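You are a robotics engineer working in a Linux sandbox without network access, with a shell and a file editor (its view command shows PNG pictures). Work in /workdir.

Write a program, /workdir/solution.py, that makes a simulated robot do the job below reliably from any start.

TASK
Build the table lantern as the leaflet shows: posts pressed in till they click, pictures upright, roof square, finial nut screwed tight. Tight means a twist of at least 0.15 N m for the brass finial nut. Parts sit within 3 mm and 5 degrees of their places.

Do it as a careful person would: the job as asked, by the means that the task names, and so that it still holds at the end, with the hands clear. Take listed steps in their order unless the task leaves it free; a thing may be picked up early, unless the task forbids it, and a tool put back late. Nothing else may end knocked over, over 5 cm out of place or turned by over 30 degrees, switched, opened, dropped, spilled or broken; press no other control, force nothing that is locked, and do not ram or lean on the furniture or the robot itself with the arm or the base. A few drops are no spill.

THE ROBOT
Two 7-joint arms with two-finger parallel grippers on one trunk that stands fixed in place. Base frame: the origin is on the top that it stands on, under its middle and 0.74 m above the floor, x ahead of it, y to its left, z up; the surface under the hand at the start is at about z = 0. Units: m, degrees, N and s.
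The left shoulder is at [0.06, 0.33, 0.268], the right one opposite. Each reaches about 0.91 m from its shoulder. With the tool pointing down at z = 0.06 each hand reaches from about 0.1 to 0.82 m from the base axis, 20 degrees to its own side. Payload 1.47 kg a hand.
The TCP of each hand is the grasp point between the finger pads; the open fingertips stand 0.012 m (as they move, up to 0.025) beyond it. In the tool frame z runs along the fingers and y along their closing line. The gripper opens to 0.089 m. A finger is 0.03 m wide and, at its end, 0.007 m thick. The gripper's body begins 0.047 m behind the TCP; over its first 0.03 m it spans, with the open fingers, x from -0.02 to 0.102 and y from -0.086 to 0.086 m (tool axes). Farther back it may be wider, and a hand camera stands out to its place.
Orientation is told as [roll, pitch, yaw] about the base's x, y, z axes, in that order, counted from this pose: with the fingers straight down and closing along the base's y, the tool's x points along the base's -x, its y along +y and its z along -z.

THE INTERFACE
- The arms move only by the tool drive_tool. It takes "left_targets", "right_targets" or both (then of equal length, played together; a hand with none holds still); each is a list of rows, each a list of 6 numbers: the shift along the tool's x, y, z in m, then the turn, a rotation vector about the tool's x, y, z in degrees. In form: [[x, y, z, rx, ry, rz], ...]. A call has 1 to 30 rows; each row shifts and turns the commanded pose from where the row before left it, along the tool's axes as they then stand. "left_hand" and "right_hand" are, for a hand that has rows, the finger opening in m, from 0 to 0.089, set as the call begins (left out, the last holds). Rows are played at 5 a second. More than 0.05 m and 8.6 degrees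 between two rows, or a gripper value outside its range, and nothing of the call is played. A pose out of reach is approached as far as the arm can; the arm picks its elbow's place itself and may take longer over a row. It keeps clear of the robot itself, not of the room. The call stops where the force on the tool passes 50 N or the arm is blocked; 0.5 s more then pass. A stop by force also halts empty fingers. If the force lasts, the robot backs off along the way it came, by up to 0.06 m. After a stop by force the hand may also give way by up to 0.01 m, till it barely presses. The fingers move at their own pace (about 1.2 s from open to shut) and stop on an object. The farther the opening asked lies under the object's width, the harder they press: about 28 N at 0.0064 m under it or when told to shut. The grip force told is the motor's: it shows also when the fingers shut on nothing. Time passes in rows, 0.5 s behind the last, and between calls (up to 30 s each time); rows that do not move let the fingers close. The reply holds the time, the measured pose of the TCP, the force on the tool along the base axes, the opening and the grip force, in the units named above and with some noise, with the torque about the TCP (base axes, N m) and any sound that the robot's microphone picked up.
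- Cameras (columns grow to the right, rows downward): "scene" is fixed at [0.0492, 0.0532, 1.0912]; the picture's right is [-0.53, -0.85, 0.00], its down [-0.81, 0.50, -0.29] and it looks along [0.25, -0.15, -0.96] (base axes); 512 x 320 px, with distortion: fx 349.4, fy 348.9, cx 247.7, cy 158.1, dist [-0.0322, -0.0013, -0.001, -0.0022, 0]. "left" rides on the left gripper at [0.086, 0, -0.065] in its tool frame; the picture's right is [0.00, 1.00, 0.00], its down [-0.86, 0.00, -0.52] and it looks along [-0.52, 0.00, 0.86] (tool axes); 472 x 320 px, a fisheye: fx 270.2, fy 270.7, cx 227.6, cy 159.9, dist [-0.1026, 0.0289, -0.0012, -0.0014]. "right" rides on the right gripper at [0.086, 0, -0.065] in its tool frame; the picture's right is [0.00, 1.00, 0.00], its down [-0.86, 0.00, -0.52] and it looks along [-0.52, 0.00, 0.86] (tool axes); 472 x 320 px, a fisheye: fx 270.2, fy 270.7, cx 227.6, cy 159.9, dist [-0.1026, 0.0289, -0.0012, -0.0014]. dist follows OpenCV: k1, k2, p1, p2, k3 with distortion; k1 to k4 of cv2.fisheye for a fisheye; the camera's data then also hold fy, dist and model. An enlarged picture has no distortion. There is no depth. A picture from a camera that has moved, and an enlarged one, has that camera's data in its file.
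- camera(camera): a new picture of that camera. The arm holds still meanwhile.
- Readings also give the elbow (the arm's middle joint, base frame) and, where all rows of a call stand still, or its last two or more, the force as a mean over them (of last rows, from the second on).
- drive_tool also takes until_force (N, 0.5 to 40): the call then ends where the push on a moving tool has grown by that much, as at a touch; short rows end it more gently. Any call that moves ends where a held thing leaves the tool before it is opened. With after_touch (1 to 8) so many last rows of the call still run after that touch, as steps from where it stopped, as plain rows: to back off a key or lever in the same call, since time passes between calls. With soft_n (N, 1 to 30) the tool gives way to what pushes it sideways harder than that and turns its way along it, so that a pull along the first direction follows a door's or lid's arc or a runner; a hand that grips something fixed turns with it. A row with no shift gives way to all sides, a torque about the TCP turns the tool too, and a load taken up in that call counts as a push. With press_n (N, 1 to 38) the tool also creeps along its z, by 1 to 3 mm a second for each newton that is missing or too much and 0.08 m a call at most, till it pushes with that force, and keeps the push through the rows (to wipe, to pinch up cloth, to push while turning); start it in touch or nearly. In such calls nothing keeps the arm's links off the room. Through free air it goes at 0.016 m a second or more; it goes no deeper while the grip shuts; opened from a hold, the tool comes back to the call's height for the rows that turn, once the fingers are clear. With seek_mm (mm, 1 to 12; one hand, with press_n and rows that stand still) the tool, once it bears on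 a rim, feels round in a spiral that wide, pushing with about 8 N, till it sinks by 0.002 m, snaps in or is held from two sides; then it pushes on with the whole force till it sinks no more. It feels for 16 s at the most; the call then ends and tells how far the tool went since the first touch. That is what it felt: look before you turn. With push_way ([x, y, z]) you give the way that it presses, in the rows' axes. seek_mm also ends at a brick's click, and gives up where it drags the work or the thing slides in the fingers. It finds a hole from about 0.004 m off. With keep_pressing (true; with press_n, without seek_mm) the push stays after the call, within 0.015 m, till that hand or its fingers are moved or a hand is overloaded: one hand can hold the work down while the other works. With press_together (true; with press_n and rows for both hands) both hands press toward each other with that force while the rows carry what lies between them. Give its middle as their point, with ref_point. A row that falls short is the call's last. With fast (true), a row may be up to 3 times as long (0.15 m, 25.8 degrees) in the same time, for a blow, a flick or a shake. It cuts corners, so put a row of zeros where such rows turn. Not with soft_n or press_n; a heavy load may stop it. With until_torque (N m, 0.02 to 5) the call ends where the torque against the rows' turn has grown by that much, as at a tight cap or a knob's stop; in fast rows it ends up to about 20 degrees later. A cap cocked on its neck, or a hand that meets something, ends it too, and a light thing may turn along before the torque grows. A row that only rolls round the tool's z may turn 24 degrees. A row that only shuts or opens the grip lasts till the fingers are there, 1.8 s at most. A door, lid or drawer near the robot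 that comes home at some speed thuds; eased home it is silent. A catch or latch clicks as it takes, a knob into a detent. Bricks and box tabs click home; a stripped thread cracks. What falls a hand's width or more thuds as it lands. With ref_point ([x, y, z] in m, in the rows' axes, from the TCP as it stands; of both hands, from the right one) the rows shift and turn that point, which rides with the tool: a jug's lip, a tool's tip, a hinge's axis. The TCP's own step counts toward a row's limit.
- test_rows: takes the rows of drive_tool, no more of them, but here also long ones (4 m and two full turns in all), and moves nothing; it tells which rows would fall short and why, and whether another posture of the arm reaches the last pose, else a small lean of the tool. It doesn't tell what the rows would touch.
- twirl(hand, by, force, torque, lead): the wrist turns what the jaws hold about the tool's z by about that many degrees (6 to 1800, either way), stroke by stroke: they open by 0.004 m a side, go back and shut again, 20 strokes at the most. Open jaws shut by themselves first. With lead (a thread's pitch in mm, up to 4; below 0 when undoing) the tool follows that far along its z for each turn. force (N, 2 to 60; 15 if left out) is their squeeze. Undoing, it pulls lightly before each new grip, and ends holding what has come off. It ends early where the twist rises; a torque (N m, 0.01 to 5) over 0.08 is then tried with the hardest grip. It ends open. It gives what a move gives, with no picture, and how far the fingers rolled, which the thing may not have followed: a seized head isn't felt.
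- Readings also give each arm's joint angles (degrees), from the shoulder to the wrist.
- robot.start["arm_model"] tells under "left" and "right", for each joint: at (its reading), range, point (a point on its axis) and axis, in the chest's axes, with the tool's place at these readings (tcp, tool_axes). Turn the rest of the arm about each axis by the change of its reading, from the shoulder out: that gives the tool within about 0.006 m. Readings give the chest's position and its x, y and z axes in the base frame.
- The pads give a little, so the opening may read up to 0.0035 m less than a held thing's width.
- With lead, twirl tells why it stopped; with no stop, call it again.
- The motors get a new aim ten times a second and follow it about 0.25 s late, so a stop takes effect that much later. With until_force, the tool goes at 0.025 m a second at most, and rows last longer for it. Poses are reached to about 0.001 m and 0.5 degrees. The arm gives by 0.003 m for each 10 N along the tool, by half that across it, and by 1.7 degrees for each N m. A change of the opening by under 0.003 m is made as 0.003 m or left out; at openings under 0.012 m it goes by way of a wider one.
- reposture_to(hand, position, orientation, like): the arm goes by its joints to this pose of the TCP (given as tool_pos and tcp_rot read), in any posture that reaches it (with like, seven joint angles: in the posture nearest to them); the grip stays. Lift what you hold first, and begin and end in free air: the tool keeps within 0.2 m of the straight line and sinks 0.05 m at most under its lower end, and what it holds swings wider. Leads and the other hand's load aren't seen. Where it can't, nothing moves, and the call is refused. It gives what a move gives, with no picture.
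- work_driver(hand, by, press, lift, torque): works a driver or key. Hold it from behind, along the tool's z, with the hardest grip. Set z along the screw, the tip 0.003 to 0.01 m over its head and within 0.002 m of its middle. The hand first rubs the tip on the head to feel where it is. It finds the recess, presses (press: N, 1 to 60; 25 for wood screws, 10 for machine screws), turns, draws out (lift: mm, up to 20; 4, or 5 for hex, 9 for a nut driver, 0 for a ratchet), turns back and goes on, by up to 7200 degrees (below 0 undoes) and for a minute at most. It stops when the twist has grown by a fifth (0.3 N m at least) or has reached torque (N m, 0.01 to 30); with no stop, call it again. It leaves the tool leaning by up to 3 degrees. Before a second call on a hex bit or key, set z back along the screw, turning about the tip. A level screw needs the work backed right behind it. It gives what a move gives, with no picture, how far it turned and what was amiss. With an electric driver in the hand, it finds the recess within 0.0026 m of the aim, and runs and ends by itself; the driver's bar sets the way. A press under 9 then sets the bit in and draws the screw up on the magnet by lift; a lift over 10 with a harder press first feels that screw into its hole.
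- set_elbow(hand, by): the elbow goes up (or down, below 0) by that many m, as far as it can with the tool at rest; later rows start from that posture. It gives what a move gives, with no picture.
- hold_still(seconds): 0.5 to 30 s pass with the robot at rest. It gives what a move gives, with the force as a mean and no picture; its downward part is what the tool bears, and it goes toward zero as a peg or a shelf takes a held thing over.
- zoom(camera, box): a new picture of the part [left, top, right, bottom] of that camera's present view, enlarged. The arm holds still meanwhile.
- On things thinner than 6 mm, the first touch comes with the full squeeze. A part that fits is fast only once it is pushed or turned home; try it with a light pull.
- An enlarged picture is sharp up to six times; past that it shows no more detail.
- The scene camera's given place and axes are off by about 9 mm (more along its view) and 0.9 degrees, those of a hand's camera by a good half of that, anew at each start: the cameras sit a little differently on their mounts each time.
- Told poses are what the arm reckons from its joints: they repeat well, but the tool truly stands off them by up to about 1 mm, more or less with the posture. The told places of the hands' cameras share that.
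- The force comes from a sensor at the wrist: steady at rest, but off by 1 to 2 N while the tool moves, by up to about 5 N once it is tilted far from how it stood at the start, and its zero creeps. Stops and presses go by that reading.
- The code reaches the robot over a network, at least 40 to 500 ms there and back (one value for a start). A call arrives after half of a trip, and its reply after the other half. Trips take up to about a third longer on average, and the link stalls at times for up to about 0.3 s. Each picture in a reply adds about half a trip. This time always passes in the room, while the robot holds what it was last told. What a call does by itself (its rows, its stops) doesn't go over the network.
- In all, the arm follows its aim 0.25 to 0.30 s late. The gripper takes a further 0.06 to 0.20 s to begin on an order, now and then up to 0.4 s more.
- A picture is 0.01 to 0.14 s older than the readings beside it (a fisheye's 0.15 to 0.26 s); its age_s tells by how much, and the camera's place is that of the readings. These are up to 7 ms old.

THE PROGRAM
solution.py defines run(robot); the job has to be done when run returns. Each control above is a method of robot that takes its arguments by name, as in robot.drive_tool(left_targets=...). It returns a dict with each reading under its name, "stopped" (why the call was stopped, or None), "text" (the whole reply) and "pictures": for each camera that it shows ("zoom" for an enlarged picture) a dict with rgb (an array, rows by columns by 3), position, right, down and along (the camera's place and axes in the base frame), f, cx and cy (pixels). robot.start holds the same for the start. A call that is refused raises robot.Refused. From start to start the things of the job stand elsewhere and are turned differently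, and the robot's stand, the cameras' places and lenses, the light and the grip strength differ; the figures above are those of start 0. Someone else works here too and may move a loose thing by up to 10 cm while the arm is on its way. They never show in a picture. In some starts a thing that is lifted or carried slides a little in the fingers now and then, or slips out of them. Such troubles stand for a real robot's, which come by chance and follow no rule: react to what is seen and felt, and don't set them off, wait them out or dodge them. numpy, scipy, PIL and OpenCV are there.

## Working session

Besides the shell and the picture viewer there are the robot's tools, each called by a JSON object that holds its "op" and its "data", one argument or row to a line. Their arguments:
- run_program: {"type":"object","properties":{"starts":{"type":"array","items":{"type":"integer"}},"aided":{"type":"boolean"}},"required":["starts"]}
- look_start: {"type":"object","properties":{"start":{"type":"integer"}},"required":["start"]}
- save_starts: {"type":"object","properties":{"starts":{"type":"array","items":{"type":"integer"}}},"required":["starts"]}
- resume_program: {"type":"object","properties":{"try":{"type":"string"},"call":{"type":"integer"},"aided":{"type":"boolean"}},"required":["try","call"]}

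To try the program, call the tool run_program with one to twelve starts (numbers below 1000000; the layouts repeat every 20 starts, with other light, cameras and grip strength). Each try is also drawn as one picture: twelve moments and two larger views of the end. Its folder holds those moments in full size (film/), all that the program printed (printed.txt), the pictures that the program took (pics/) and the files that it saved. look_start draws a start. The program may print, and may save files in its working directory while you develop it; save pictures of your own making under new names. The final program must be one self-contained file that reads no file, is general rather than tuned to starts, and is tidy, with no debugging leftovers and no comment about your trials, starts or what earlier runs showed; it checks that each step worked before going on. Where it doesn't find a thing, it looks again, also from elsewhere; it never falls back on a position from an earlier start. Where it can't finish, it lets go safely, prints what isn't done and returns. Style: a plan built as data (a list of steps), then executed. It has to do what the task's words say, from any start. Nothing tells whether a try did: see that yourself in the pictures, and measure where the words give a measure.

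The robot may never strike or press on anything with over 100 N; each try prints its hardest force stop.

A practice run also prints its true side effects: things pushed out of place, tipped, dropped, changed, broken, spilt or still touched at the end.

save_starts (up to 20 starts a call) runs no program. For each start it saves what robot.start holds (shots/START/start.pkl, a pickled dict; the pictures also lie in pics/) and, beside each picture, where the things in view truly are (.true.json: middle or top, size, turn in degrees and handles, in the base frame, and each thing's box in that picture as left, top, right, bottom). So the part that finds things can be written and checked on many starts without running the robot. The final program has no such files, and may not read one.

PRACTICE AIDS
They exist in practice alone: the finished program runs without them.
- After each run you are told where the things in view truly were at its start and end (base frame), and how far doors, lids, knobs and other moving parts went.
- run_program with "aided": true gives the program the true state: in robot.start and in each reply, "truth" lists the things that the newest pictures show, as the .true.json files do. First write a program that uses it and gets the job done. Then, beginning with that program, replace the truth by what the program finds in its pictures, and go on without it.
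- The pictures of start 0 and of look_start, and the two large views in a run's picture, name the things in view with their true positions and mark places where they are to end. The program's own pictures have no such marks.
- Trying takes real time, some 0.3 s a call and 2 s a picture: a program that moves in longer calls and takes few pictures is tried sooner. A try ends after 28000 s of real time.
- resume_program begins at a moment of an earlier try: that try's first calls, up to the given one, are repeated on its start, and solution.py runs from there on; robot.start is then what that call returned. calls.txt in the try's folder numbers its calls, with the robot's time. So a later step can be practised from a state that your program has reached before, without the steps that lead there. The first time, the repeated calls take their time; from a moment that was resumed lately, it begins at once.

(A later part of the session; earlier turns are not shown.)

{"op": "run_program", "data": {
  "starts": [68,72,77,60,73,75,64,70],
  "aided": true
}}

```text
start 68: the program ran to its end; ended at 691 s after 295 calls; force stops 0; side effects: none; picture: runs/028_start68/film.png
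truly, at the start (base frame, m): lantern base middle [0.324, -0.195, 0.015], turned -75.0 degrees; painted panel middle [0.251, -0.398, 0.076], turned -88.0 degrees; painted panel middle [0.295, -0.396, 0.076], turned -88.0 degrees; painted panel middle [0.343, -0.395, 0.076], turned -88.0 degrees; painted panel middle [0.391, -0.393, 0.076], turned -88.0 degrees; brass candle socket middle [0.117, -0.054, 0.017], turned -178.0 degrees; battery candle middle [0.2, 0.004, 0.04], turned -14.0 degrees; lantern top frame middle [0.073, -0.477, 0.036], turned -179.0 degrees; lantern roof middle [0.445, -0.587, 0.022], turned -135.0 degrees; lantern post middle [0.387, 0.128, 0.092], turned -110.0 degrees; lantern post middle [0.37, 0.081, 0.092], turned -110.0 degrees; lantern post middle [0.352, 0.034, 0.092], turned -110.0 degrees; lantern post middle [0.335, -0.013, 0.092], turned -110.0 degrees; brass finial nut middle [0.142, -0.111, 0.015], turned 130.0 degrees; post holder middle [0.361, 0.057, 0.011], turned -110.0 degrees; leaflet middle [0.557, -0.192, 0.133], turned -90.0 degrees
truly, at the end (base frame, m): lantern base middle [0.324, -0.195, 0.015], turned -75.0 degrees; painted panel middle [0.276, -0.209, 0.1], turned -74.0 degrees; painted panel middle [0.338, -0.243, 0.1], turned 15.0 degrees; painted panel middle [0.311, -0.147, 0.1], turned 15.0 degrees; painted panel middle [0.372, -0.182, 0.1], turned -75.0 degrees; brass candle socket middle [0.325, -0.195, 0.031], turned 123.0 degrees; battery candle middle [0.326, -0.195, 0.059], turned -58.0 degrees; lantern top frame middle [0.324, -0.196, 0.206], turned -74.0 degrees; lantern roof middle [0.324, -0.196, 0.208], turned 16.0 degrees; lantern post middle [0.289, -0.257, 0.1], turned 106.0 degrees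; lantern post middle [0.263, -0.16, 0.1], turned -75.0 degrees; lantern post middle [0.36, -0.134, 0.1], turned -165.0 degrees; lantern post middle [0.386, -0.23, 0.1], turned -165.0 degrees; brass finial nut middle [0.324, -0.196, 0.245], turned 70.0 degrees; panel holder middle [0.321, -0.396, 0.015], turned -88.0 degrees; red tape gun middle [0.184, 0.784, 0.029], turned 10.0 degrees
The lantern is built.
cpu 40

start 72: the program ran to its end; ended at 779 s after 361 calls; force stops 0; side effects: none; picture: runs/028_start72/film.png
truly, at the start (base frame, m): lantern base middle [0.273, -0.189, 0.015], turned 68.0 degrees; painted panel middle [0.252, -0.411, 0.076], turned -75.0 degrees; painted panel middle [0.294, -0.4, 0.076], turned -75.0 degrees; painted panel middle [0.341, -0.387, 0.076], turned -75.0 degrees; painted panel middle [0.387, -0.375, 0.076], turned -75.0 degrees; brass candle socket middle [0.102, -0.014, 0.017], turned -153.0 degrees; battery candle middle [0.318, 0.146, 0.04], turned 57.0 degrees; lantern top frame middle [0.111, -0.564, 0.036], turned -58.0 degrees; lantern roof middle [0.389, -0.627, 0.022], turned -142.0 degrees; lantern post middle [0.448, 0.081, 0.092], turned -90.0 degrees; lantern post middle [0.449, 0.031, 0.092], turned -90.0 degrees; lantern post middle [0.449, -0.019, 0.092], turned -90.0 degrees; lantern post middle [0.449, -0.069, 0.092], turned -90.0 degrees; brass finial nut middle [0.264, -0.036, 0.015], turned 27.0 degrees; post holder middle [0.449, 0.006, 0.011], turned -90.0 degrees; panel holder middle [0.32, -0.393, 0.015], turned -75.0 degrees
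truly, at the end (base frame, m): lantern base middle [0.273, -0.19, 0.015], turned 68.0 degrees; painted panel middle [0.227, -0.171, 0.1], turned -112.0 degrees; painted panel middle [0.291, -0.143, 0.1], turned -21.0 degrees; painted panel middle [0.254, -0.235, 0.1], turned -22.0 degrees; painted panel middle [0.319, -0.208, 0.1], turned 69.0 degrees; lantern top frame middle [0.273, -0.189, 0.206], turned 159.0 degrees; lantern roof middle [0.273, -0.191, 0.208], turned -22.0 degrees; lantern post middle [0.245, -0.125, 0.1], turned -111.0 degrees; lantern post middle [0.338, -0.162, 0.1], turned -111.0 degrees; lantern post middle [0.301, -0.254, 0.1], turned -111.0 degrees; lantern post middle [0.208, -0.217, 0.1], turned -111.0 degrees; brass finial nut middle [0.273, -0.189, 0.245], turned -13.0 degrees; red tape gun middle [0.284, 0.784, 0.029], turned 10.0 degrees; panel holder middle [0.319, -0.393, 0.015], turned -75.0 degrees
socket: the socket is not where it was
top frame: the frame is not where it was
The lantern is built.
cpu 76

start 77: the program ran to its end; ended at 1158 s after 466 calls; force stops 0; side effects: none; picture: runs/028_start77/film.png
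truly, at the start (base frame, m): lantern base middle [0.241, -0.244, 0.015], turned 180.0 degrees; painted panel middle [0.28, -0.39, 0.076], turned -90.0 degrees; painted panel middle [0.324, -0.39, 0.076], turned -90.0 degrees; painted panel middle [0.372, -0.39, 0.076], turned -90.0 degrees; painted panel middle [0.42, -0.39, 0.076], turned -90.0 degrees; brass candle socket middle [0.292, -0.079, 0.017], turned 23.0 degrees; battery candle middle [0.262, 0.013, 0.04], turned -139.0 degrees; lantern top frame middle [0.123, -0.484, 0.036], turned -62.0 degrees; lantern roof middle [0.431, -0.633, 0.022], turned 143.0 degrees; lantern post middle [0.454, 0.077, 0.092], turned -84.0 degrees; lantern post middle [0.46, 0.027, 0.092], turned -84.0 degrees; lantern post middle [0.465, -0.023, 0.092], turned -84.0 degrees; lantern post middle [0.471, -0.073, 0.092], turned -84.0 degrees; brass finial nut middle [0.406, -0.174, 0.015], turned 116.0 degrees; post holder middle [0.462, 0.002, 0.011], turned -84.0 degrees; leaflet middle [0.631, -0.184, 0.133], turned -89.0 degrees
truly, at the end (base frame, m): lantern base middle [0.241, -0.244, 0.015], turned 180.0 degrees; painted panel middle [0.291, -0.245, 0.1], turned -90.0 degrees; painted panel middle [0.261, -0.39, 0.032], turned -88.0 degrees; painted panel middle [0.372, -0.39, 0.076], turned -90.0 degrees; painted panel middle [0.42, -0.39, 0.076], turned -90.0 degrees; brass candle socket middle [0.241, -0.244, 0.031], turned -52.0 degrees; battery candle middle [0.242, -0.244, 0.059], turned -169.0 degrees; lantern top frame middle [0.123, -0.484, 0.036], turned -62.0 degrees; lantern roof middle [0.431, -0.633, 0.022], turned 143.0 degrees; lantern post middle [0.191, -0.294, 0.1], turned 90.0 degrees;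 lantern post middle [0.192, -0.194, 0.1], turned -90.0 degrees; lantern post middle [0.292, -0.195, 0.1], turned -90.0 degrees; lantern post middle [0.291, -0.295, 0.1], turned -90.0 degrees; brass finial nut middle [0.406, -0.174, 0.015], turned 116.0 degrees; red tape gun middle [0.284, 0.784, 0.029], turned 10.0 degrees; panel holder middle [0.35, -0.39, 0.015], turned -90.0 degrees
panel 2: the right hand lost its load
panel 2: no panel is within reach
panel 2: no panel is within reach
panel 2: no panel is within reach
panel 2: no panel is within reach
panel 2: no panel is within reach
panel 2: no panel is within reach
Stopped, as no panel is within reach. Not done: panel 2, panel 3, panel 4, top frame, roof, finial nut.
cpu 724

start 60: the program ran to its end; ended at 770 s after 343 calls; force stops 0; side effects: none; picture: runs/028_start60/film.png
truly, at the start (base frame, m): lantern base middle [0.31, -0.115, 0.015], turned -53.0 degrees; painted panel middle [0.257, -0.303, 0.076], turned -92.0 degrees; painted panel middle [0.3, -0.304, 0.076], turned -92.0 degrees; painted panel middle [0.348, -0.306, 0.076], turned -92.0 degrees; painted panel middle [0.396, -0.307, 0.076], turned -92.0 degrees; brass candle socket middle [0.498, -0.037, 0.017], turned 4.0 degrees; battery candle middle [0.488, 0.114, 0.04], turned -23.0 degrees; lantern top frame middle [0.192, -0.49, 0.036], turned -171.0 degrees; lantern roof middle [0.457, -0.538, 0.022], turned -109.0 degrees; lantern post middle [0.37, 0.244, 0.092], turned -79.0 degrees; lantern post middle [0.38, 0.195, 0.092], turned -79.0 degrees; lantern post middle [0.389, 0.146, 0.092], turned -79.0 degrees; lantern post middle [0.399, 0.097, 0.092], turned -79.0 degrees; brass finial nut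 middle [0.212, 0.21, 0.015], turned -138.0 degrees; leaflet middle [0.654, -0.1, 0.133], turned -90.0 degrees; post holder middle [0.384, 0.171, 0.011], turned -79.0 degrees
truly, at the end (base frame, m): lantern base middle [0.31, -0.115, 0.015], turned -53.0 degrees; painted panel middle [0.281, -0.075, 0.1], turned -142.0 degrees; painted panel middle [0.271, -0.145, 0.1], turned -53.0 degrees; painted panel middle [0.341, -0.155, 0.1], turned -142.0 degrees; painted panel middle [0.35, -0.084, 0.1], turned -53.0 degrees; brass candle socket middle [0.31, -0.116, 0.031], turned -4.0 degrees; battery candle middle [0.311, -0.117, 0.059], turned -91.0 degrees; lantern top frame middle [0.31, -0.115, 0.206], turned -52.0 degrees; lantern roof middle [0.311, -0.115, 0.208], turned -51.0 degrees; lantern post middle [0.381, -0.124, 0.1], turned -53.0 degrees; lantern post middle [0.24, -0.106, 0.1], turned -143.0 degrees; lantern post middle [0.32, -0.045, 0.1], turned -142.0 degrees; lantern post middle [0.301, -0.185, 0.1], turned -143.0 degrees; brass finial nut middle [0.31, -0.115, 0.245], turned -180.0 degrees
candle: the candle is not where it was
The lantern is built.
cpu 62

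start 73: the program ran to its end; ended at 768 s after 315 calls; force stops 0; side effects: none; picture: runs/028_start73/film.png
truly, at the start (base frame, m): lantern base middle [0.226, -0.057, 0.015], turned -175.0 degrees; painted panel middle [0.217, -0.273, 0.076], turned -81.0 degrees; painted panel middle [0.26, -0.266, 0.076], turned -81.0 degrees; painted panel middle [0.308, -0.259, 0.076], turned -81.0 degrees; painted panel middle [0.355, -0.252, 0.076], turned -81.0 degrees; brass candle socket middle [0.296, 0.298, 0.017], turned 127.0 degrees; battery candle middle [0.424, -0.066, 0.04], turned -119.0 degrees; lantern top frame middle [0.254, -0.456, 0.036], turned -114.0 degrees; lantern roof middle [0.528, -0.526, 0.022], turned 114.0 degrees; lantern post middle [0.39, 0.182, 0.092], turned -96.0 degrees; lantern post middle [0.385, 0.133, 0.092], turned -96.0 degrees; lantern post middle [0.38, 0.083, 0.092], turned -96.0 degrees; lantern post middle [0.375, 0.033, 0.092], turned -96.0 degrees; brass finial nut middle [0.217, 0.069, 0.015], turned -38.0 degrees; post holder middle [0.383, 0.108, 0.011], turned -96.0 degrees; panel holder middle [0.286, -0.262, 0.015], turned -81.0 degrees
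truly, at the end (base frame, m): lantern base middle [0.226, -0.056, 0.015], turned -175.0 degrees; painted panel middle [0.221, -0.006, 0.1], turned 5.0 degrees; painted panel middle [0.176, -0.06, 0.1], turned -85.0 degrees; painted panel middle [0.23, -0.106, 0.1], turned 5.0 degrees; painted panel middle [0.276, -0.052, 0.1], turned -85.0 degrees; brass candle socket middle [0.226, -0.057, 0.031], turned 73.0 degrees; battery candle middle [0.225, -0.058, 0.059], turned -130.0 degrees; lantern top frame middle [0.225, -0.057, 0.206], turned 5.0 degrees; lantern roof middle [0.226, -0.057, 0.208], turned -174.0 degrees; lantern post middle [0.181, -0.111, 0.1], turned -85.0 degrees; lantern post middle [0.271, -0.002, 0.1], turned -175.0 degrees; lantern post middle [0.172, -0.011, 0.1], turned -175.0 degrees; lantern post middle [0.28, -0.102, 0.1], turned -85.0 degrees; brass finial nut middle [0.225, -0.057, 0.245], turned -67.0 degrees; red tape gun middle [0.234, 0.834, 0.029], turned 10.0 degrees
The lantern is built.
cpu 41

start 75: the program ran to its end; ended at 635 s after 438 calls; force stops 0; side effects: none; picture: runs/028_start75/film.png
truly, at the start (base frame, m): lantern base middle [0.256, -0.096, 0.015], turned 179.0 degrees; painted panel middle [0.216, -0.285, 0.076], turned -74.0 degrees; painted panel middle [0.258, -0.274, 0.076], turned -74.0 degrees; painted panel middle [0.304, -0.261, 0.076], turned -74.0 degrees; painted panel middle [0.35, -0.248, 0.076], turned -74.0 degrees; brass candle socket middle [0.206, 0.062, 0.017], turned -147.0 degrees; battery candle middle [0.447, -0.207, 0.04], turned 0.0 degrees; lantern top frame middle [0.236, -0.46, 0.036], turned -83.0 degrees; lantern roof middle [0.447, -0.622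, 0.022], turned 135.0 degrees; lantern post middle [0.431, 0.186, 0.092], turned -128.0 degrees; lantern post middle [0.4, 0.147, 0.092], turned -128.0 degrees; lantern post middle [0.37, 0.107, 0.092], turned -128.0 degrees; lantern post middle [0.339, 0.068, 0.092], turned -128.0 degrees; brass finial nut middle [0.202, 0.214, 0.015], turned -105.0 degrees; panel holder middle [0.283, -0.267, 0.015], turned -74.0 degrees; post holder middle [0.385, 0.127, 0.011], turned -128.0 degrees
truly, at the end (base frame, m): lantern base middle [0.256, -0.096, 0.015], turned 179.0 degrees; painted panel middle [0.207, -0.095, 0.1], turned -91.0 degrees; painted panel middle [0.255, -0.145, 0.1], turned -1.0 degrees; painted panel middle [0.257, -0.046, 0.1], turned -1.0 degrees; painted panel middle [0.307, -0.097, 0.1], turned 89.0 degrees; brass candle socket middle [0.256, -0.096, 0.031], turned 122.0 degrees; battery candle middle [0.256, -0.095, 0.059], turned 30.0 degrees; lantern top frame middle [0.257, -0.095, 0.206], turned -1.0 degrees; lantern roof middle [0.256, -0.096, 0.208], turned -91.0 degrees; lantern post middle [0.307, -0.047, 0.1], turned -1.0 degrees; lantern post middle [0.305, -0.147, 0.1], turned -91.0 degrees; lantern post middle [0.205, -0.145, 0.1], turned 179.0 degrees; lantern post middle [0.207, -0.045, 0.1], turned -91.0 degrees; brass finial nut middle [0.201, 0.214, 0.015], turned -104.0 degrees
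panel 3: the panel is not where it was
finial nut: the right hand did not get where it was sent
finial nut: the right hand did not get where it was sent
finial nut: the right hand did not get where it was sent
finial nut: the right hand did not get where it was sent
finial nut: the right hand did not get where it was sent
finial nut: the right hand did not get where it was sent
finial nut: the right hand did not get where it was sent
Stopped, as the right hand did not get where it was sent. Not done: finial nut.
cpu 71

start 64: the program ran to its end; ended at 672 s after 313 calls; force stops 0; side effects: none; picture: runs/028_start64/film.png
truly, at the start (base frame, m): lantern base middle [0.221, -0.143, 0.015], turned 86.0 degrees; painted panel middle [0.279, -0.298, 0.076], turned -89.0 degrees; painted panel middle [0.323, -0.297, 0.076], turned -89.0 degrees; painted panel middle [0.371, -0.296, 0.076], turned -89.0 degrees; painted panel middle [0.419, -0.295, 0.076], turned -89.0 degrees; brass candle socket middle [0.407, 0.002, 0.017], turned 75.0 degrees; battery candle middle [0.176, 0.155, 0.04], turned 156.0 degrees; lantern top frame middle [0.329, -0.454, 0.036], turned -64.0 degrees; lantern roof middle [0.586, -0.539, 0.022], turned 150.0 degrees; lantern post middle [0.338, 0.224, 0.092], turned -71.0 degrees; lantern post middle [0.354, 0.177, 0.092], turned -71.0 degrees; lantern post middle [0.371, 0.13, 0.092], turned -71.0 degrees; lantern post middle [0.387, 0.082, 0.092], turned -71.0 degrees; brass finial nut middle [0.478, -0.045, 0.015], turned -167.0 degrees; post holder middle [0.363, 0.153, 0.011], turned -71.0 degrees; panel holder middle [0.349, -0.296, 0.015], turned -89.0 degrees
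truly, at the end (base frame, m): lantern base middle [0.221, -0.143, 0.015], turned 86.0 degrees; painted panel middle [0.218, -0.193, 0.1], turned -3.0 degrees; painted panel middle [0.172, -0.14, 0.1], turned -93.0 degrees; painted panel middle [0.271, -0.146, 0.1], turned -94.0 degrees; painted panel middle [0.224, -0.093, 0.1], turned -4.0 degrees; brass candle socket middle [0.222, -0.142, 0.031], turned 87.0 degrees; battery candle middle [0.222, -0.143, 0.059], turned 137.0 degrees; lantern top frame middle [0.221, -0.143, 0.206], turned -3.0 degrees; lantern roof middle [0.222, -0.143, 0.208], turned -2.0 degrees; lantern post middle [0.174, -0.09, 0.1], turned -93.0 degrees; lantern post middle [0.168, -0.19, 0.1], turned -3.0 degrees; lantern post middle [0.274, -0.096, 0.1], turned -93.0 degrees; lantern post middle [0.268, -0.196, 0.1], turned -94.0 degrees; brass finial nut middle [0.221, -0.143, 0.245], turned -166.0 degrees
The lantern is built.
cpu 39

start 70: the program ran to its end; ended at 914 s after 405 calls; force stops 0; side effects: none; picture: runs/028_start70/film.png
truly, at the start (base frame, m): lantern base middle [0.301, -0.116, 0.015], turned -89.0 degrees; painted panel middle [0.208, -0.272, 0.076], turned -91.0 degrees; painted panel middle [0.252, -0.273, 0.076], turned -91.0 degrees; painted panel middle [0.3, -0.274, 0.076], turned -91.0 degrees; painted panel middle [0.348, -0.274, 0.076], turned -91.0 degrees; brass candle socket middle [0.467, -0.221, 0.017], turned -175.0 degrees; battery candle middle [0.452, -0.122, 0.04], turned 9.0 degrees; lantern top frame middle [0.157, -0.522, 0.036], turned 76.0 degrees; lantern roof middle [0.455, -0.562, 0.022], turned 116.0 degrees; lantern post middle [0.43, 0.095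, 0.092], turned -90.0 degrees; lantern post middle [0.43, 0.045, 0.092], turned -90.0 degrees; lantern post middle [0.43, -0.005, 0.092], turned -90.0 degrees; lantern post middle [0.43, -0.055, 0.092], turned -90.0 degrees; brass finial nut middle [0.288, 0.022, 0.015], turned 47.0 degrees; post holder middle [0.43, 0.02, 0.011], turned -90.0 degrees; leaflet middle [0.654, -0.2, 0.133], turned -90.0 degrees
truly, at the end (base frame, m): lantern base middle [0.301, -0.116, 0.015], turned -89.0 degrees; painted panel middle [0.301, -0.166, 0.1], turned 1.0 degrees; painted panel middle [0.251, -0.117, 0.1], turned 91.0 degrees; painted panel middle [0.301, -0.066, 0.1], turned 1.0 degrees; lantern top frame middle [0.301, -0.117, 0.206], turned -88.0 degrees; lantern roof middle [0.301, -0.117, 0.208], turned -179.0 degrees; lantern post middle [0.252, -0.167, 0.1], turned 1.0 degrees; lantern post middle [0.25, -0.067, 0.1], turned -89.0 degrees; lantern post middle [0.35, -0.066, 0.1], turned -89.0 degrees; lantern post middle [0.352, -0.166, 0.1], turned -89.0 degrees; brass finial nut middle [0.301, -0.117, 0.245], turned 17.0 degrees; red tape gun middle [0.284, 0.784, 0.029], turned 10.0 degrees
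top frame: the right hand lost its load
roof: the fingers did not close on the roof
The lantern is built.
cpu 268
```

```bash
cd /workdir; awk '/STEP finial/,0' runs/028_start75/dev.txt | cut -c1-330 | head -60
```

```text
STEP finial nut
  #316 553s drive r2 right_hand=0.05 p=[255.7,-95.4,309.2] r=[0.1,-0.1,-90.8] F=[0.3,0.0,-0.6] T=[-0.01,0.06,0.01] o=50.5 g=0.0 J=[40,-35,7,134,4,80,-43] 
  #317 test: right hand would fall short: row 6, 7, 8, 9 (row 6: the arm would meet the other arm; short by 0.027 m and 0.0 degrees; another posture of the arm reaches the last pose)
  #318 test: right hand would fall short: row 6, 7, 8, 9 (row 6: the arm would meet the other arm; short by 0.045 m and 0.0 degrees; another posture of the arm reaches the last pose)
    chose right [202.8 216.7 31.0 | [ 0. 15.] yaw -90.0] pen 0.014 polar [  0.57 165.36] room 1040.3 cost 43.0
  #320 557s drive r18 right_hand=0.05 p=[202.6,196.2,104.8] r=[-0.1,14.7,-90.3] F=[0.3,0.0,0.1] T=[-0.02,0.05,0.02] o=50.5 g=0.1 J=[50,17,24,124,-5,26,-13] 
    fit 321 NUT [200.9 214.4 0.0 | [0. 0.] yaw 0.0] d=[-1.9 -2.2  0. ] [0. 0. 0.] score 0.85 n 55
  #322 560s drive r2  p=[201.0,205.1,67.2] r=[0.0,14.8,-90.2] F=[0.3,0.2,-0.4] T=[-0.03,0.04,0.02] o=50.5 g=0.0 J=[53,23,21,123,-10,22,-10] 
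  #323 562s drive r2 until_force=6 p=[200.7,214.1,31.3] r=[0.0,14.8,-90.1] F=[0.5,0.5,-0.1] T=[-0.08,0.07,0.03] o=50.5 g=0.1 J=[56,29,18,121,-13,18,-7] 
  #324 564s drive r2 right_hand=0.0 p=[200.8,214.1,31.4] r=[0.0,14.9,-90.1] F=[0.2,-0.5,2.2] T=[-0.07,0.04,0.02] o=25.5 g=28.1 J=[56,29,18,121,-13,18,-7] 
  #325 566s drive r4  p=[200.7,214.6,59.9] r=[0.0,14.8,-90.2] F=[0.5,0.1,-0.9] T=[-0.03,0.07,0.02] o=25.5 g=28.2 J=[54,25,20,121,-11,22,-9] 
  #326 test: right hand would fall short: row 4 (row 4: the arm would meet the other arm; short by 0.041 m and 0.0 degrees; another posture of the arm reaches the last pose)
  #327 test: right hand would fall short: row 4 (row 4: the arm would meet the other arm; short by 0.041 m and 0.0 degrees; another posture of the arm reaches the last pose)
  #328 test: right hand would fall short: row 4 (row 4: the arm would meet the other arm; short by 0.041 m and 0.0 degrees; another posture of the arm reaches the last pose)
  #329 test: right hand would fall short: row 4, 5 (row 4: the arm would meet the other arm; short by 0.014 m and 0.0 degrees; another posture of the arm reaches the last pose)
  #330 test: right hand would fall short: row 4 (row 4: the arm would meet the other arm; short by 0.041 m and 0.0 degrees; another posture of the arm reaches the last pose)
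  #331 test: right hand would fall short: row 4, 5 (row 4: the arm would meet the other arm; short by 0.014 m and 0.0 degrees; another posture of the arm reaches the last pose)
  #332 test: right hand would fall short: row 4 (row 4: the arm would meet the other arm; short by 0.041 m and 0.0 degrees; another posture of the arm reaches the last pose)
  #333 test: right hand would fall short: row 4, 5 (row 4: the arm would meet the other arm; short by 0.014 m and 0.0 degrees; another posture of the arm reaches the last pose)
  #334 test: right hand would fall short: row 4, 5 (row 4: the arm would meet the other arm; short by 0.014 m and 0.0 degrees; another posture of the arm reaches the last pose)
  #335 test: right hand would fall short: row 3 (row 3: the arm would meet the other arm; short by 0.013 m and 0.0 degrees; another posture of the arm reaches the last pose)
  #336 test: right hand would fall short: row 4, 5 (row 4: the arm would meet the other arm; short by 0.014 m and 0.0 degrees; another posture of the arm reaches the last pose)
  #337 test: right hand would fall short: row 3 (row 3: the arm would meet the other arm; short by 0.068 m and 0.0 degrees; another posture of the arm reaches the last pose)
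  #338 570s drive r21  p=[201.3,214.0,237.1] r=[0.0,14.8,-90.2] F=[0.6,0.2,-1.1] T=[-0.01,0.08,0.03] o=25.5 g=28.0 J=[48,8,27,111,0,47,-15] right hand out of reach,approached as far as the arm can: row 7 (row 7: the arm would meet the other arm; short by 0.014 m and 0.0 degrees)
finial nut: the right hand did not get where it was sent
=== state r338 at call 338
  #339 572s hold_ r0 seconds=1.5 p=[201.2,214.2,236.8] r=[0.0,14.8,-90.2] F=[0.5,0.1,-1.3] T=[0.0,0.07,0.03] o=25.5 g=27.7 J=[48,8,27,111,0,47,-15] 
  #340 573s drive r4  p=[201.0,214.1,238.9] r=[0.0,14.9,-90.2] F=[0.8,0.1,-0.9] T=[-0.02,0.12,0.04] o=25.5 g=27.6 J=[48,8,27,111,0,48,-15] right hand out of reach,approached as far as the arm can: row 1 (row 1: the arm would meet the other arm; short by 0.007 m and 0.0 degrees)
  #341 test: right hand would fall short: row 1, 2, 3 (row 1: the arm would meet the other arm; short by 0.022 m and 0.0 degrees; another posture of the arm reaches the last pose)
  #342 test: right hand would fall short: row 1 (row 1: the arm would meet the other arm; short by 0.045 m and 0.0 degrees; another posture of the arm reaches the last pose)
  #343 test: right hand would fall short: row 1, 2 (row 1: the arm would meet the other arm; short by 0.022 m and 0.0 degrees; another posture of the arm reaches the last pose)
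  #344 test: right hand would fall short: row 1, 2, 3 (row 1: the arm would meet the other arm; short by 0.022 m and 0.0 degrees; another posture of the arm reaches the last pose)
  #345 test: right hand would fall short: row 1, 2 (row 1: the arm would meet the other arm; short by 0.022 m and 0.0 degrees; another posture of the arm reaches the last pose)
  #346 test: right hand would fall short: row 1, 2, 3 (row 1: the arm would meet the other arm; short by 0.022 m and 0.0 degrees; another posture of the arm reaches the last pose)
  #347 test: right hand would fall short: row 1, 2 (row 1: the arm would meet the other arm; short by 0.022 m and 0.0 degrees; another posture of the arm reaches the last pose)
  #348 test: right hand would fall short: row 1, 2 (row 1: the arm would meet the other arm; short by 0.022 m and 0.0 degrees; another posture of the arm reaches the last pose)
  #349 test: right hand would fall short: row 1, 2 (row 1: the arm would meet the other arm; short by 0.022 m and 0.0 degrees; another posture of the arm reaches the last pose)
  #350 test: right hand would fall short: row 1, 2 (row 1: the arm would meet the other arm; short by 0.022 m and 0.0 degrees; another posture of the arm reaches the last pose)
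  #351 test: right hand would fall short: row 1 (row 1: the arm would meet the other arm; short by 0.045 m and 0.0 degrees; another posture of the arm reaches the last pose)
  #352 test: right hand would fall short: row 1, 2 (row 1: the arm would meet the other arm; short by 0.022 m and 0.0 degrees; another posture of the arm reaches the last pose)
  #353 577s drive r15  p=[201.0,214.1,238.4] r=[0.0,14.8,-90.2] F=[0.7,0.1,-1.0] T=[-0.02,0.1,0.03] o=25.5 g=28.0 J=[48,8,27,111,0,48,-15] right hand out of reach,approached as far as the arm can: row 1 (row 1: the arm would meet the other arm; short by 0.022 m and 0.0 degrees)
finial nut: the right hand did not get where it was sent
=== state r353 at call 353
  #354 579s hold_ r0 seconds=1.5 p=[201.0,214.1,238.4] r=[0.0,14.8,-90.2] F=[0.8,0.2,-1.1] T=[-0.03,0.12,0.03] o=25.5 g=28.1 J=[48,8,27,111,0,48,-15] 
  #355 580s drive r4  p=[201.0,214.1,238.4] r=[0.0,14.8,-90.2] F=[0.7,0.2,-0.8] T=[-0.04,0.1,0.04] o=25.5 g=28.0 J=[48,8,27,111,0,48,-15] right hand out of reach,approached as far as the arm can: row 1 (row 1: the arm would meet the other arm; short by 0.008 m and 0.0 degrees)
  #356 test: right hand would fall short: row 1 (row 1: the arm would meet the other arm; short by 0.045 m and 0.0 degrees; another posture of the arm reaches the last pose)
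  #357 test: right hand would fall short: row 1, 2, 3 (row 1: the arm would meet the other arm; short by 0.022 m and 0.0 degrees; another posture of the arm reaches the last pose)
  #358 test: right hand would fall short: row 1, 2, 3 (row 1: the arm would meet the other arm; short by 0.022 m and 0.0 degrees; another posture of the arm reaches the last pose)
  #359 test: right hand would fall short: row 1, 2 (row 1: the arm would meet the other arm; short by 0.022 m and 0.0 degrees; another posture of the arm reaches the last pose)
  #360 test: right hand would fall short: row 1, 2 (row 1: the arm would meet the other arm; short by 0.022 m and 0.0 degrees; another posture of the arm reaches the last pose)
  #361 test: right hand would fall short: row 1, 2 (row 1: the arm would meet the other arm; short by 0.022 m and 0.0 degrees; another posture of the arm reaches the last pose)
  #362 test: right hand would fall short: row 1, 2 (row 1: the arm would meet the other arm; short by 0.022 m and 0.0 degrees; another posture of the arm reaches the last pose)
  #363 test: right hand would fall short: row 1 (row 1: the arm would meet the other arm; short by 0.045 m and 0.0 degrees; another posture of the arm reaches the last pose)
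  #364 test: right hand would fall short: row 1, 2 (row 1: the arm would meet the other arm; short by 0.022 m and 0.0 degrees; another posture of the arm reaches the last pose)
  #365 test: right hand would fall short: row 1 (row 1: the arm would meet the other arm; short by 0.022 m and 0.0 degrees; another posture of the arm reaches the last pose)
  #366 test: right hand would fall short: row 1, 2 (row 1: the arm would meet the other arm; short by 0.067 m and 0.0 degrees; another posture of the arm reaches the last pose)
  #368 584s drive r30  p=[201.0,214.1,238.4] r=[0.0,14.8,-90.2] F=[0.8,0.1,-0.9] T=[-0.02,0.12,0.04] o=25.5 g=28.1 J=[48,8,27,111,0,48,-15] right hand out of reach,approached as far as the arm can: row 1 (row 1: the arm would meet the other arm; short by 0.022 m and 0.0 degrees)
finial nut: the right hand did not get where it was sent
=== state r368 at call 368
  #369 586s hold_ r0 seconds=1.5 p=[201.0,214.1,238.4] r=[0.0,14.8,-90.2] F=[0.9,0.1,-1.0] T=[-0.01,0.13,0.05] o=25.5 g=27.7 J=[48,8,27,111,0,48,-15] 
```

```bash
cd /workdir && awk '/STEP panel 2/,0' runs/028_start77/dev.txt | cut -c1-300 | head -80
```

```text
STEP panel 2
    chose right [322.1 -389.6 133.0 | [-1.8 -0. ] yaw 89.8] pen 0 polar [  0.27 257.35] room 12.3 cost 16.6
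  #187 332s drive r8 right_hand=0.024 p=[363.7,-389.9,221.4] r=[-1.6,-0.1,89.8] F=[-0.3,0.1,0.3] T=[-0.03,-0.04,0.0] o=24.1 g=0.1 J=[9,-35,-18,148,-11,64,89] 
  #189 334s drive r5  p=[318.7,-389.8,219.0] r=[-1.8,-0.1,89.8] F=[-0.1,0.1,0.0] T=[-0.02,-0.01,-0.01] o=24.1 g=0.1 J=[6,-46,-17,155,-12,68,89] 
    fit 188 PANEL [327.6 -390.5 6.0 | [1.6 0. ] yaw -89.8] d=[ 0.9  1.9 -0.1] [-0.2  0.   0.3] score 0.98 n 164
  #191 336s drive r2  p=[321.9,-391.1,179.7] r=[-1.6,-0.1,89.8] F=[-0.3,0.3,0.0] T=[-0.05,-0.02,-0.01] o=24.1 g=0.1 J=[6,-43,-19,160,-14,61,89] 
  #192 339s drive r3 until_force=6 p=[323.5,-390.8,133.1] r=[-1.7,-0.1,89.8] F=[-0.3,0.1,0.2] T=[-0.02,-0.04,0.01] o=24.1 g=0.1 J=[6,-37,-21,164,-16,50,89] 
  #193 341s drive r2 right_hand=0.0 p=[323.4,-390.7,132.8] r=[-1.7,-0.1,90.3] F=[-0.5,0.1,0.1] T=[-0.02,-0.02,-0.01] o=3.7 g=25.7 J=[6,-37,-21,165,-16,50,88] 
  #194 342s drive r4  p=[323.8,-390.7,163.2] r=[-1.7,-0.1,90.3] F=[-0.3,0.1,-0.3] T=[-0.03,-0.03,0.0] o=3.7 g=25.6 J=[6,-40,-19,161,-14,57,88] 
  #196 344s drive r21  p=[323.6,-390.4,283.8] r=[-1.9,0.0,90.1] F=[-0.4,0.5,-0.1] T=[-0.05,-0.04,0.0] o=0.0 g=22.8 J=[8,-46,-15,144,-11,79,89] stopped in row 5 (right hand): the held thing left the tool; the commanded pose is now the measured one
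panel 2: the right hand lost its load
=== state r196 at call 196
  #197 347s hold_ r0 seconds=1.5 p=[323.6,-390.4,283.7] r=[-1.9,0.0,90.2] F=[-0.3,0.2,-0.1] T=[-0.04,-0.02,0.0] o=0.0 g=22.5 J=[8,-46,-15,144,-11,79,89] 
  #198 349s drive r8  p=[272.1,-583.3,380.4] r=[0.0,-0.2,110.0] F=[-0.2,0.1,0.2] T=[-0.02,-0.02,0.0] o=0.0 g=22.8 J=[9,-39,-38,116,-23,96,46] 
  #199 350s set_e r0 by=0.3 p=[272.5,-582.8,380.2] r=[0.0,-0.1,109.9] F=[-0.2,0.2,0.2] T=[-0.03,-0.01,0.0] o=0.0 g=22.8 J=[-20,-30,-21,118,-10,91,31] right hand out of reach,approached as far as the arm can: row 1
  #201 358s drive r30 right_hand=0.089 p=[383.0,-183.7,406.6] r=[0.1,18.6,-29.1] F=[-0.2,0.9,1.3] T=[-0.16,-0.08,0.04] o=88.4 g=0.1 J=[47,-13,-27,99,8,104,-128] 
  #202 360s drive r5 right_hand=0.089 p=[370.4,-155.9,409.0] r=[-0.2,19.8,-14.9] F=[-0.6,1.0,1.5] T=[-0.17,-0.14,0.04] o=88.4 g=0.0 J=[50,-10,-26,95,9,108,-138] 
  #205 364s drive r16 right_hand=0.089 p=[267.7,-429.4,409.3] r=[0.1,19.9,-108.5] F=[0.3,0.1,0.4] T=[-0.01,0.06,0.01] o=88.4 g=0.0 J=[10,-51,-28,123,-2,101,-82] 
  #208 368s drive r13 right_hand=0.089 p=[314.3,-214.3,409.6] r=[0.0,19.9,-179.2] F=[-0.1,-0.4,-1.2] T=[0.04,-0.06,0.01] o=88.4 g=0.1 J=[-13,-58,21,132,18,84,2] 
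  #211 372s drive r12 right_hand=0.089 p=[415.7,-473.4,410.0] r=[0.0,19.7,-168.5] F=[-0.2,-0.2,-0.9] T=[0.03,-0.06,-0.01] o=88.4 g=0.2 J=[-17,-30,-8,120,8,74,-38] 
  #213 375s drive r6  p=[271.4,-583.0,379.8] r=[-0.2,0.0,163.6] F=[-0.3,0.3,0.2] T=[-0.04,-0.02,0.0] o=88.4 g=0.0 J=[-30,-29,-14,118,-6,90,-27] 
  #215 382s drive l30 left_hand=0.089 p=[400.7,105.7,409.2] r=[-0.1,17.6,29.8] F=[0.2,0.2,-0.7] T=[-0.03,0.04,-0.01] o=88.8 g=0.2 J=[4,-4,19,91,16,103,-125] 
  #216 384s drive l7 left_hand=0.089 p=[358.6,37.4,411.7] r=[-0.2,19.9,0.5] F=[-0.2,-0.2,-0.2] T=[0.01,-0.03,-0.02] o=88.8 g=0.1 J=[12,4,26,81,11,110,-139] 
  #219 388s drive l14 left_hand=0.089 p=[261.1,302.1,410.9] r=[-0.1,20.2,78.7] F=[-0.1,0.0,0.3] T=[-0.01,-0.04,-0.01] o=88.8 g=0.0 J=[-18,-45,1,124,20,110,-114] 
  #222 393s drive l15 left_hand=0.089 p=[298.1,-1.3,410.7] r=[0.0,19.9,164.5] F=[-0.2,-0.1,0.7] T=[0.03,0.0,0.0] o=88.8 g=0.0 J=[-38,-68,46,112,50,98,-5] 
  #225 396s drive l10 left_hand=0.089 p=[340.2,235.7,410.6] r=[-0.1,19.9,155.6] F=[-0.2,0.1,0.1] T=[-0.01,-0.04,0.02] o=88.8 g=0.0 J=[-38,-60,24,130,35,92,-42] 
    find BASE+SOCK+CAND+POST+PANE 1 1.46 [241.6 -244.5 0.0 | [0. 0.] yaw -90.4] moved 1
    find LEAFLET 1 1.66 [633.8 -172.0 0.0 | [0. 0.] yaw 1.1] moved 0
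    find PANEL 3 1.54 [442.7 -389.7 0.0 | [0. 0.] yaw 90.2] moved 96
    find POST_HOLDER 1 0.97 [463.0 2.2 0.0 | [0. 0.] yaw -83.8] moved 0
    find FRAME 1 1.77 [122.9 -484.3 0.0 | [0. 0.] yaw -62.4] moved 0
    find ROOF 1 1.59 [432.4 -633.1 0.0 | [0. 0.] yaw 52.9] moved 1
    find NUT 1 1.79 [407.8 -173.9 0.0 | [0. 0.] yaw 0.0] moved 3
    strays ['[372.0 -396.0 0.0 | [0. 0.] yaw -82.1]', '[420.0 -392.0 0.0 | [0. 0.] yaw -82.1]', '[384.0 -428.0 0.0 | [0. 0.] yaw 10.3]']
  #227 418s drive l11  p=[271.6,582.7,379.8] r=[0.2,0.3,-135.6] F=[0.0,0.1,-0.1] T=[-0.02,-0.01,0.0] o=88.8 g=0.0 J=[-76,-30,18,118,9,90,-16] 
  #229 422s drive r16 right_hand=0.089 p=[382.2,-345.9,309.6] r=[-0.3,-0.1,-102.0] F=[-0.1,0.3,0.3] T=[-0.05,-0.01,-0.01] o=88.4 g=0.0 J=[0,-30,-2,132,-1,79,-80] 
  #232 426s drive r14 right_hand=0.089 p=[423.0,-397.4,309.3] r=[-0.1,-0.1,178.2] F=[-0.3,0.1,0.3] T=[-0.03,-0.05,0.0] o=88.4 g=0.0 J=[-16,-21,5,125,2,77,-10] 
  #235 430s drive r14 right_hand=0.089 p=[379.4,-446.7,309.3] r=[0.0,-0.1,98.0] F=[-0.1,0.3,0.1] T=[-0.05,0.0,0.0] o=88.4 g=0.1 J=[-34,-28,11,129,5,78,57] 
    locate 230 [374.9 -391.2 6.5 | [-1.9  0.8] yaw 90.5] tilt 2 score 0.72 n 239 cpu 54
panel 2: no panel is within reach
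=== state r236 at call 236
  #237 463s drive r6  p=[271.9,-583.0,380.0] r=[-0.1,-0.1,109.9] F=[-0.2,0.2,0.3] T=[-0.05,-0.02,-0.02] o=88.4 g=0.0 J=[-38,-28,-8,118,-4,90,24] 
  #239 470s drive r30 right_hand=0.089 p=[362.4,-242.1,409.0] r=[-0.1,19.3,-31.9] F=[-0.3,0.7,1.7] T=[-0.15,-0.1,0.02] o=88.4 g=0.1 J=[27,-18,-16,104,9,107,-134] 
  #240 472s drive r4 right_hand=0.089 p=[358.8,-230.4,409.9] r=[0.2,20.0,-24.8] F=[-0.3,0.9,1.8] T=[-0.17,-0.12,0.03] o=88.4 g=0.1 J=[29,-17,-16,102,8,109,-139] 
  #243 477s drive r17 right_hand=0.089 p=[247.2,-490.2,410.0] r=[0.0,20.1,-124.0] F=[0.4,-0.1,0.0] T=[0.02,0.08,0.02] o=88.4 g=0.1 J=[-12,-46,-26,122,2,100,-87] 
  #246 481s drive r12 right_hand=0.089 p=[305.4,-271.7,409.2] r=[0.2,19.9,169.6] F=[-0.1,-0.5,-1.1] T=[0.06,-0.05,0.02] o=88.4 g=0.1 J=[-34,-67,22,133,23,90,-6] 
  #249 485s drive r12 right_hand=0.089 p=[405.5,-533.4,409.4] r=[-0.1,19.7,-177.2] F=[0.0,-0.7,-0.9] T=[0.09,-0.04,0.03] o=88.4 g=0.2 J=[-41,-26,2,118,14,74,-44] 
  #251 487s drive r5  p=[271.8,-582.7,380.5] r=[0.2,0.1,163.7] F=[-0.2,0.2,0.4] T=[-0.03,-0.02,-0.02] o=88.4 g=0.1 J=[-49,-28,-1,118,0,89,-33] 
  #253 494s drive l30 left_hand=0.089 p=[367.4,-14.1,409.5] r=[0.0,19.3,1.7] F=[-0.3,-0.3,0.0] T=[0.02,-0.05,-0.02] o=88.8 g=0.0 J=[-4,19,58,72,0,109,-123] 
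  #254 496s drive l4 left_hand=0.089 p=[350.2,-35.0,410.5] r=[-0.2,20.0,-6.0] F=[-0.2,-0.3,0.0] T=[0.01,-0.02,-0.03] o=88.8 g=0.1 J=[2,23,60,67,-3,112,-125] 
  #257 500s drive l13 left_hand=0.089 p=[265.5,231.3,409.9] r=[0.0,19.9,62.6] F=[-0.9,0.0,0.2] T=[-0.01,-0.14,0.03] o=88.8 g=0.1 J=[-33,-46,19,121,29,116,-129] 
  #260 505s drive l16 left_hand=0.089 p=[289.9,-63.5,409.8] r=[-0.1,19.8,158.4] F=[0.1,0.2,0.3] T=[-0.01,0.02,-0.01] o=88.8 g=0.1 J=[-18,-41,56,107,29,78,14] 
  #263 509s drive l11 left_hand=0.089 p=[335.2,176.1,410.1] r=[0.0,20.1,145.3] F=[-0.2,0.2,0.4] T=[-0.02,-0.01,-0.01] o=88.8 g=0.0 J=[-6,-50,18,130,23,80,-27] 
    find BASE+SOCK+CAND+POST+PANE 1 1.46 [241.5 -244.7 0.0 | [0. 0.] yaw -90.3] moved 0
    find LEAFLET 1 1.68 [634.5 -178.1 0.0 | [0. 0.] yaw 1.1] moved 6
    find PANEL 3 1.89 [442.2 -389.8 0.0 | [0. 0.] yaw 90.2] moved 1
    find POST_HOLDER 1 0.97 [463.3 1.3 0.0 | [0. 0.] yaw -83.9] moved 1
    find FRAME 1 1.79 [122.4 -484.5 0.0 | [0. 0.] yaw -62.5] moved 1
    find ROOF 1 1.58 [432.0 -632.9 0.0 | [0. 0.] yaw 52.9] moved 0
    find NUT 1 1.86 [405.6 -174.1 0.0 | [0. 0.] yaw 0.0] moved 2
    strays ['[372.0 -396.0 0.0 | [0. 0.] yaw -82.1]', '[-12.0 -568.0 0.0 | [0. 0.] yaw 133.8]', '[-24.0 -536.0 0.0 | [0. 0.] yaw -113.0]']
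  #265 528s drive l13  p=[272.2,583.0,380.4] r=[0.1,-0.3,-135.5] F=[-0.4,-0.2,0.0] T=[0.01,-0.06,-0.01] o=88.8 g=0.1 J=[-44,-27,-4,118,-2,90,-4] 
  #267 534s drive r21 right_hand=0.089 p=[348.4,-351.9,309.5] r=[0.0,0.0,-62.2] F=[-0.1,0.1,0.4] T=[-0.03,-0.01,0.0] o=88.4 g=0.1 J=[-8,-38,3,136,2,81,-124] 
  #270 538s drive r14 right_hand=0.089 p=[412.7,-364.5,310.2] r=[-0.1,0.0,-141.8] F=[-0.3,0.1,0.5] T=[-0.04,-0.03,0.0] o=88.4 g=0.1 J=[-26,-26,17,127,7,78,-51] 
  #273 542s drive r14 right_hand=0.089 p=[409.7,-430.8,309.6] r=[0.0,0.1,137.9] F=[-0.1,0.1,0.3] T=[-0.01,0.0,-0.01] o=88.4 g=0.1 J=[-46,-25,24,125,10,78,16] 
    locate 268 [373.8 -389.8 5.6 | [-1.8  0.1] yaw 90.4] tilt 2 score 0.72 n 200 cpu 51
panel 2: no panel is within reach
=== state r274 at call 274
  #275 575s drive r7  p=[271.7,-583.4,379.9] r=[0.1,0.0,109.8] F=[-0.2,0.0,0.2] T=[-0.01,-0.02,0.0] o=88.4 g=0.1 J=[-60,-28,8,118,3,90,16] 
  #277 582s drive r30 right_hand=0.089 p=[422.1,-212.2,409.8] r=[0.0,19.9,-26.2] F=[-0.7,1.0,1.6] T=[-0.17,-0.14,0.02] o=88.4 g=0.0 J=[-1,-4,10,90,13,110,-142] 
  #278 584s drive r3 right_hand=0.089 p=[422.3,-212.9,409.9] r=[0.1,20.0,-26.4] F=[-0.2,0.7,1.8] T=[-0.14,-0.09,0.02] o=88.4 g=0.1 J=[-1,-4,10,90,13,110,-142] 
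  #281 588s drive r15 right_hand=0.089 p=[318.0,-475.2,409.3] r=[0.0,19.9,-114.9] F=[0.5,0.1,0.2] T=[-0.02,0.1,0.01] o=88.4 g=0.1 J=[-30,-30,-10,116,14,98,-102] 
  #284 592s drive r13 right_hand=0.089 p=[370.2,-254.2,409.3] r=[0.0,20.0,170.8] F=[0.0,-0.4,-1.1] T=[0.04,-0.05,0.02] o=88.4 g=0.0 J=[-46,-60,32,128,32,87,-10] 
  #287 596s drive r12 right_hand=0.089 p=[469.9,-518.6,409.5] r=[-0.1,20.0,-171.8] F=[0.2,-0.4,-1.1] T=[0.07,0.0,0.02] o=88.4 g=0.0 J=[-56,-18,20,110,21,74,-48] 
  #289 599s drive r7  p=[272.1,-583.0,379.6] r=[-0.1,0.1,163.4] F=[0.0,0.0,0.1] T=[0.01,0.02,-0.01] o=88.4 g=0.0 J=[-68,-28,13,118,6,90,-40] 
  #291 606s drive l30 left_hand=0.089 p=[414.7,-10.3,408.5] r=[0.2,20.2,1.8] F=[-0.6,-0.8,-0.9] T=[0.1,-0.04,-0.05] o=88.8 g=0.1 J=[21,24,25,57,5,115,-132] 
  #292 607s drive l3 left_hand=0.089 p=[414.5,-10.1,409.4] r=[0.1,20.2,1.9] F=[-1.0,-0.7,-0.3] T=[0.08,-0.13,-0.04] o=88.8 g=0.0 J=[21,24,25,57,5,115,-131] 
  #295 611s drive l13 left_hand=0.089 p=[320.5,253.1,408.8] r=[-0.1,19.9,73.9] F=[-0.5,-0.2,-0.5] T=[-0.01,-0.07,0.01] o=88.8 g=0.1 J=[-10,-35,5,119,22,103,-109] 
  #298 616s drive l16 left_hand=0.089 p=[352.7,-50.1,409.3] r=[0.0,20.0,165.8] F=[-0.2,0.0,0.4] T=[0.01,0.01,0.02] o=88.8 g=0.0 J=[-38,-48,60,102,39,83,8] 
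  #301 620s drive l10 left_hand=0.089 p=[396.5,190.1,409.3] r=[-0.1,20.2,151.8] F=[-0.3,-0.3,0.0] T=[0.03,-0.04,0.02] o=88.8 g=0.1 J=[-30,-46,30,124,32,80,-34] 
```

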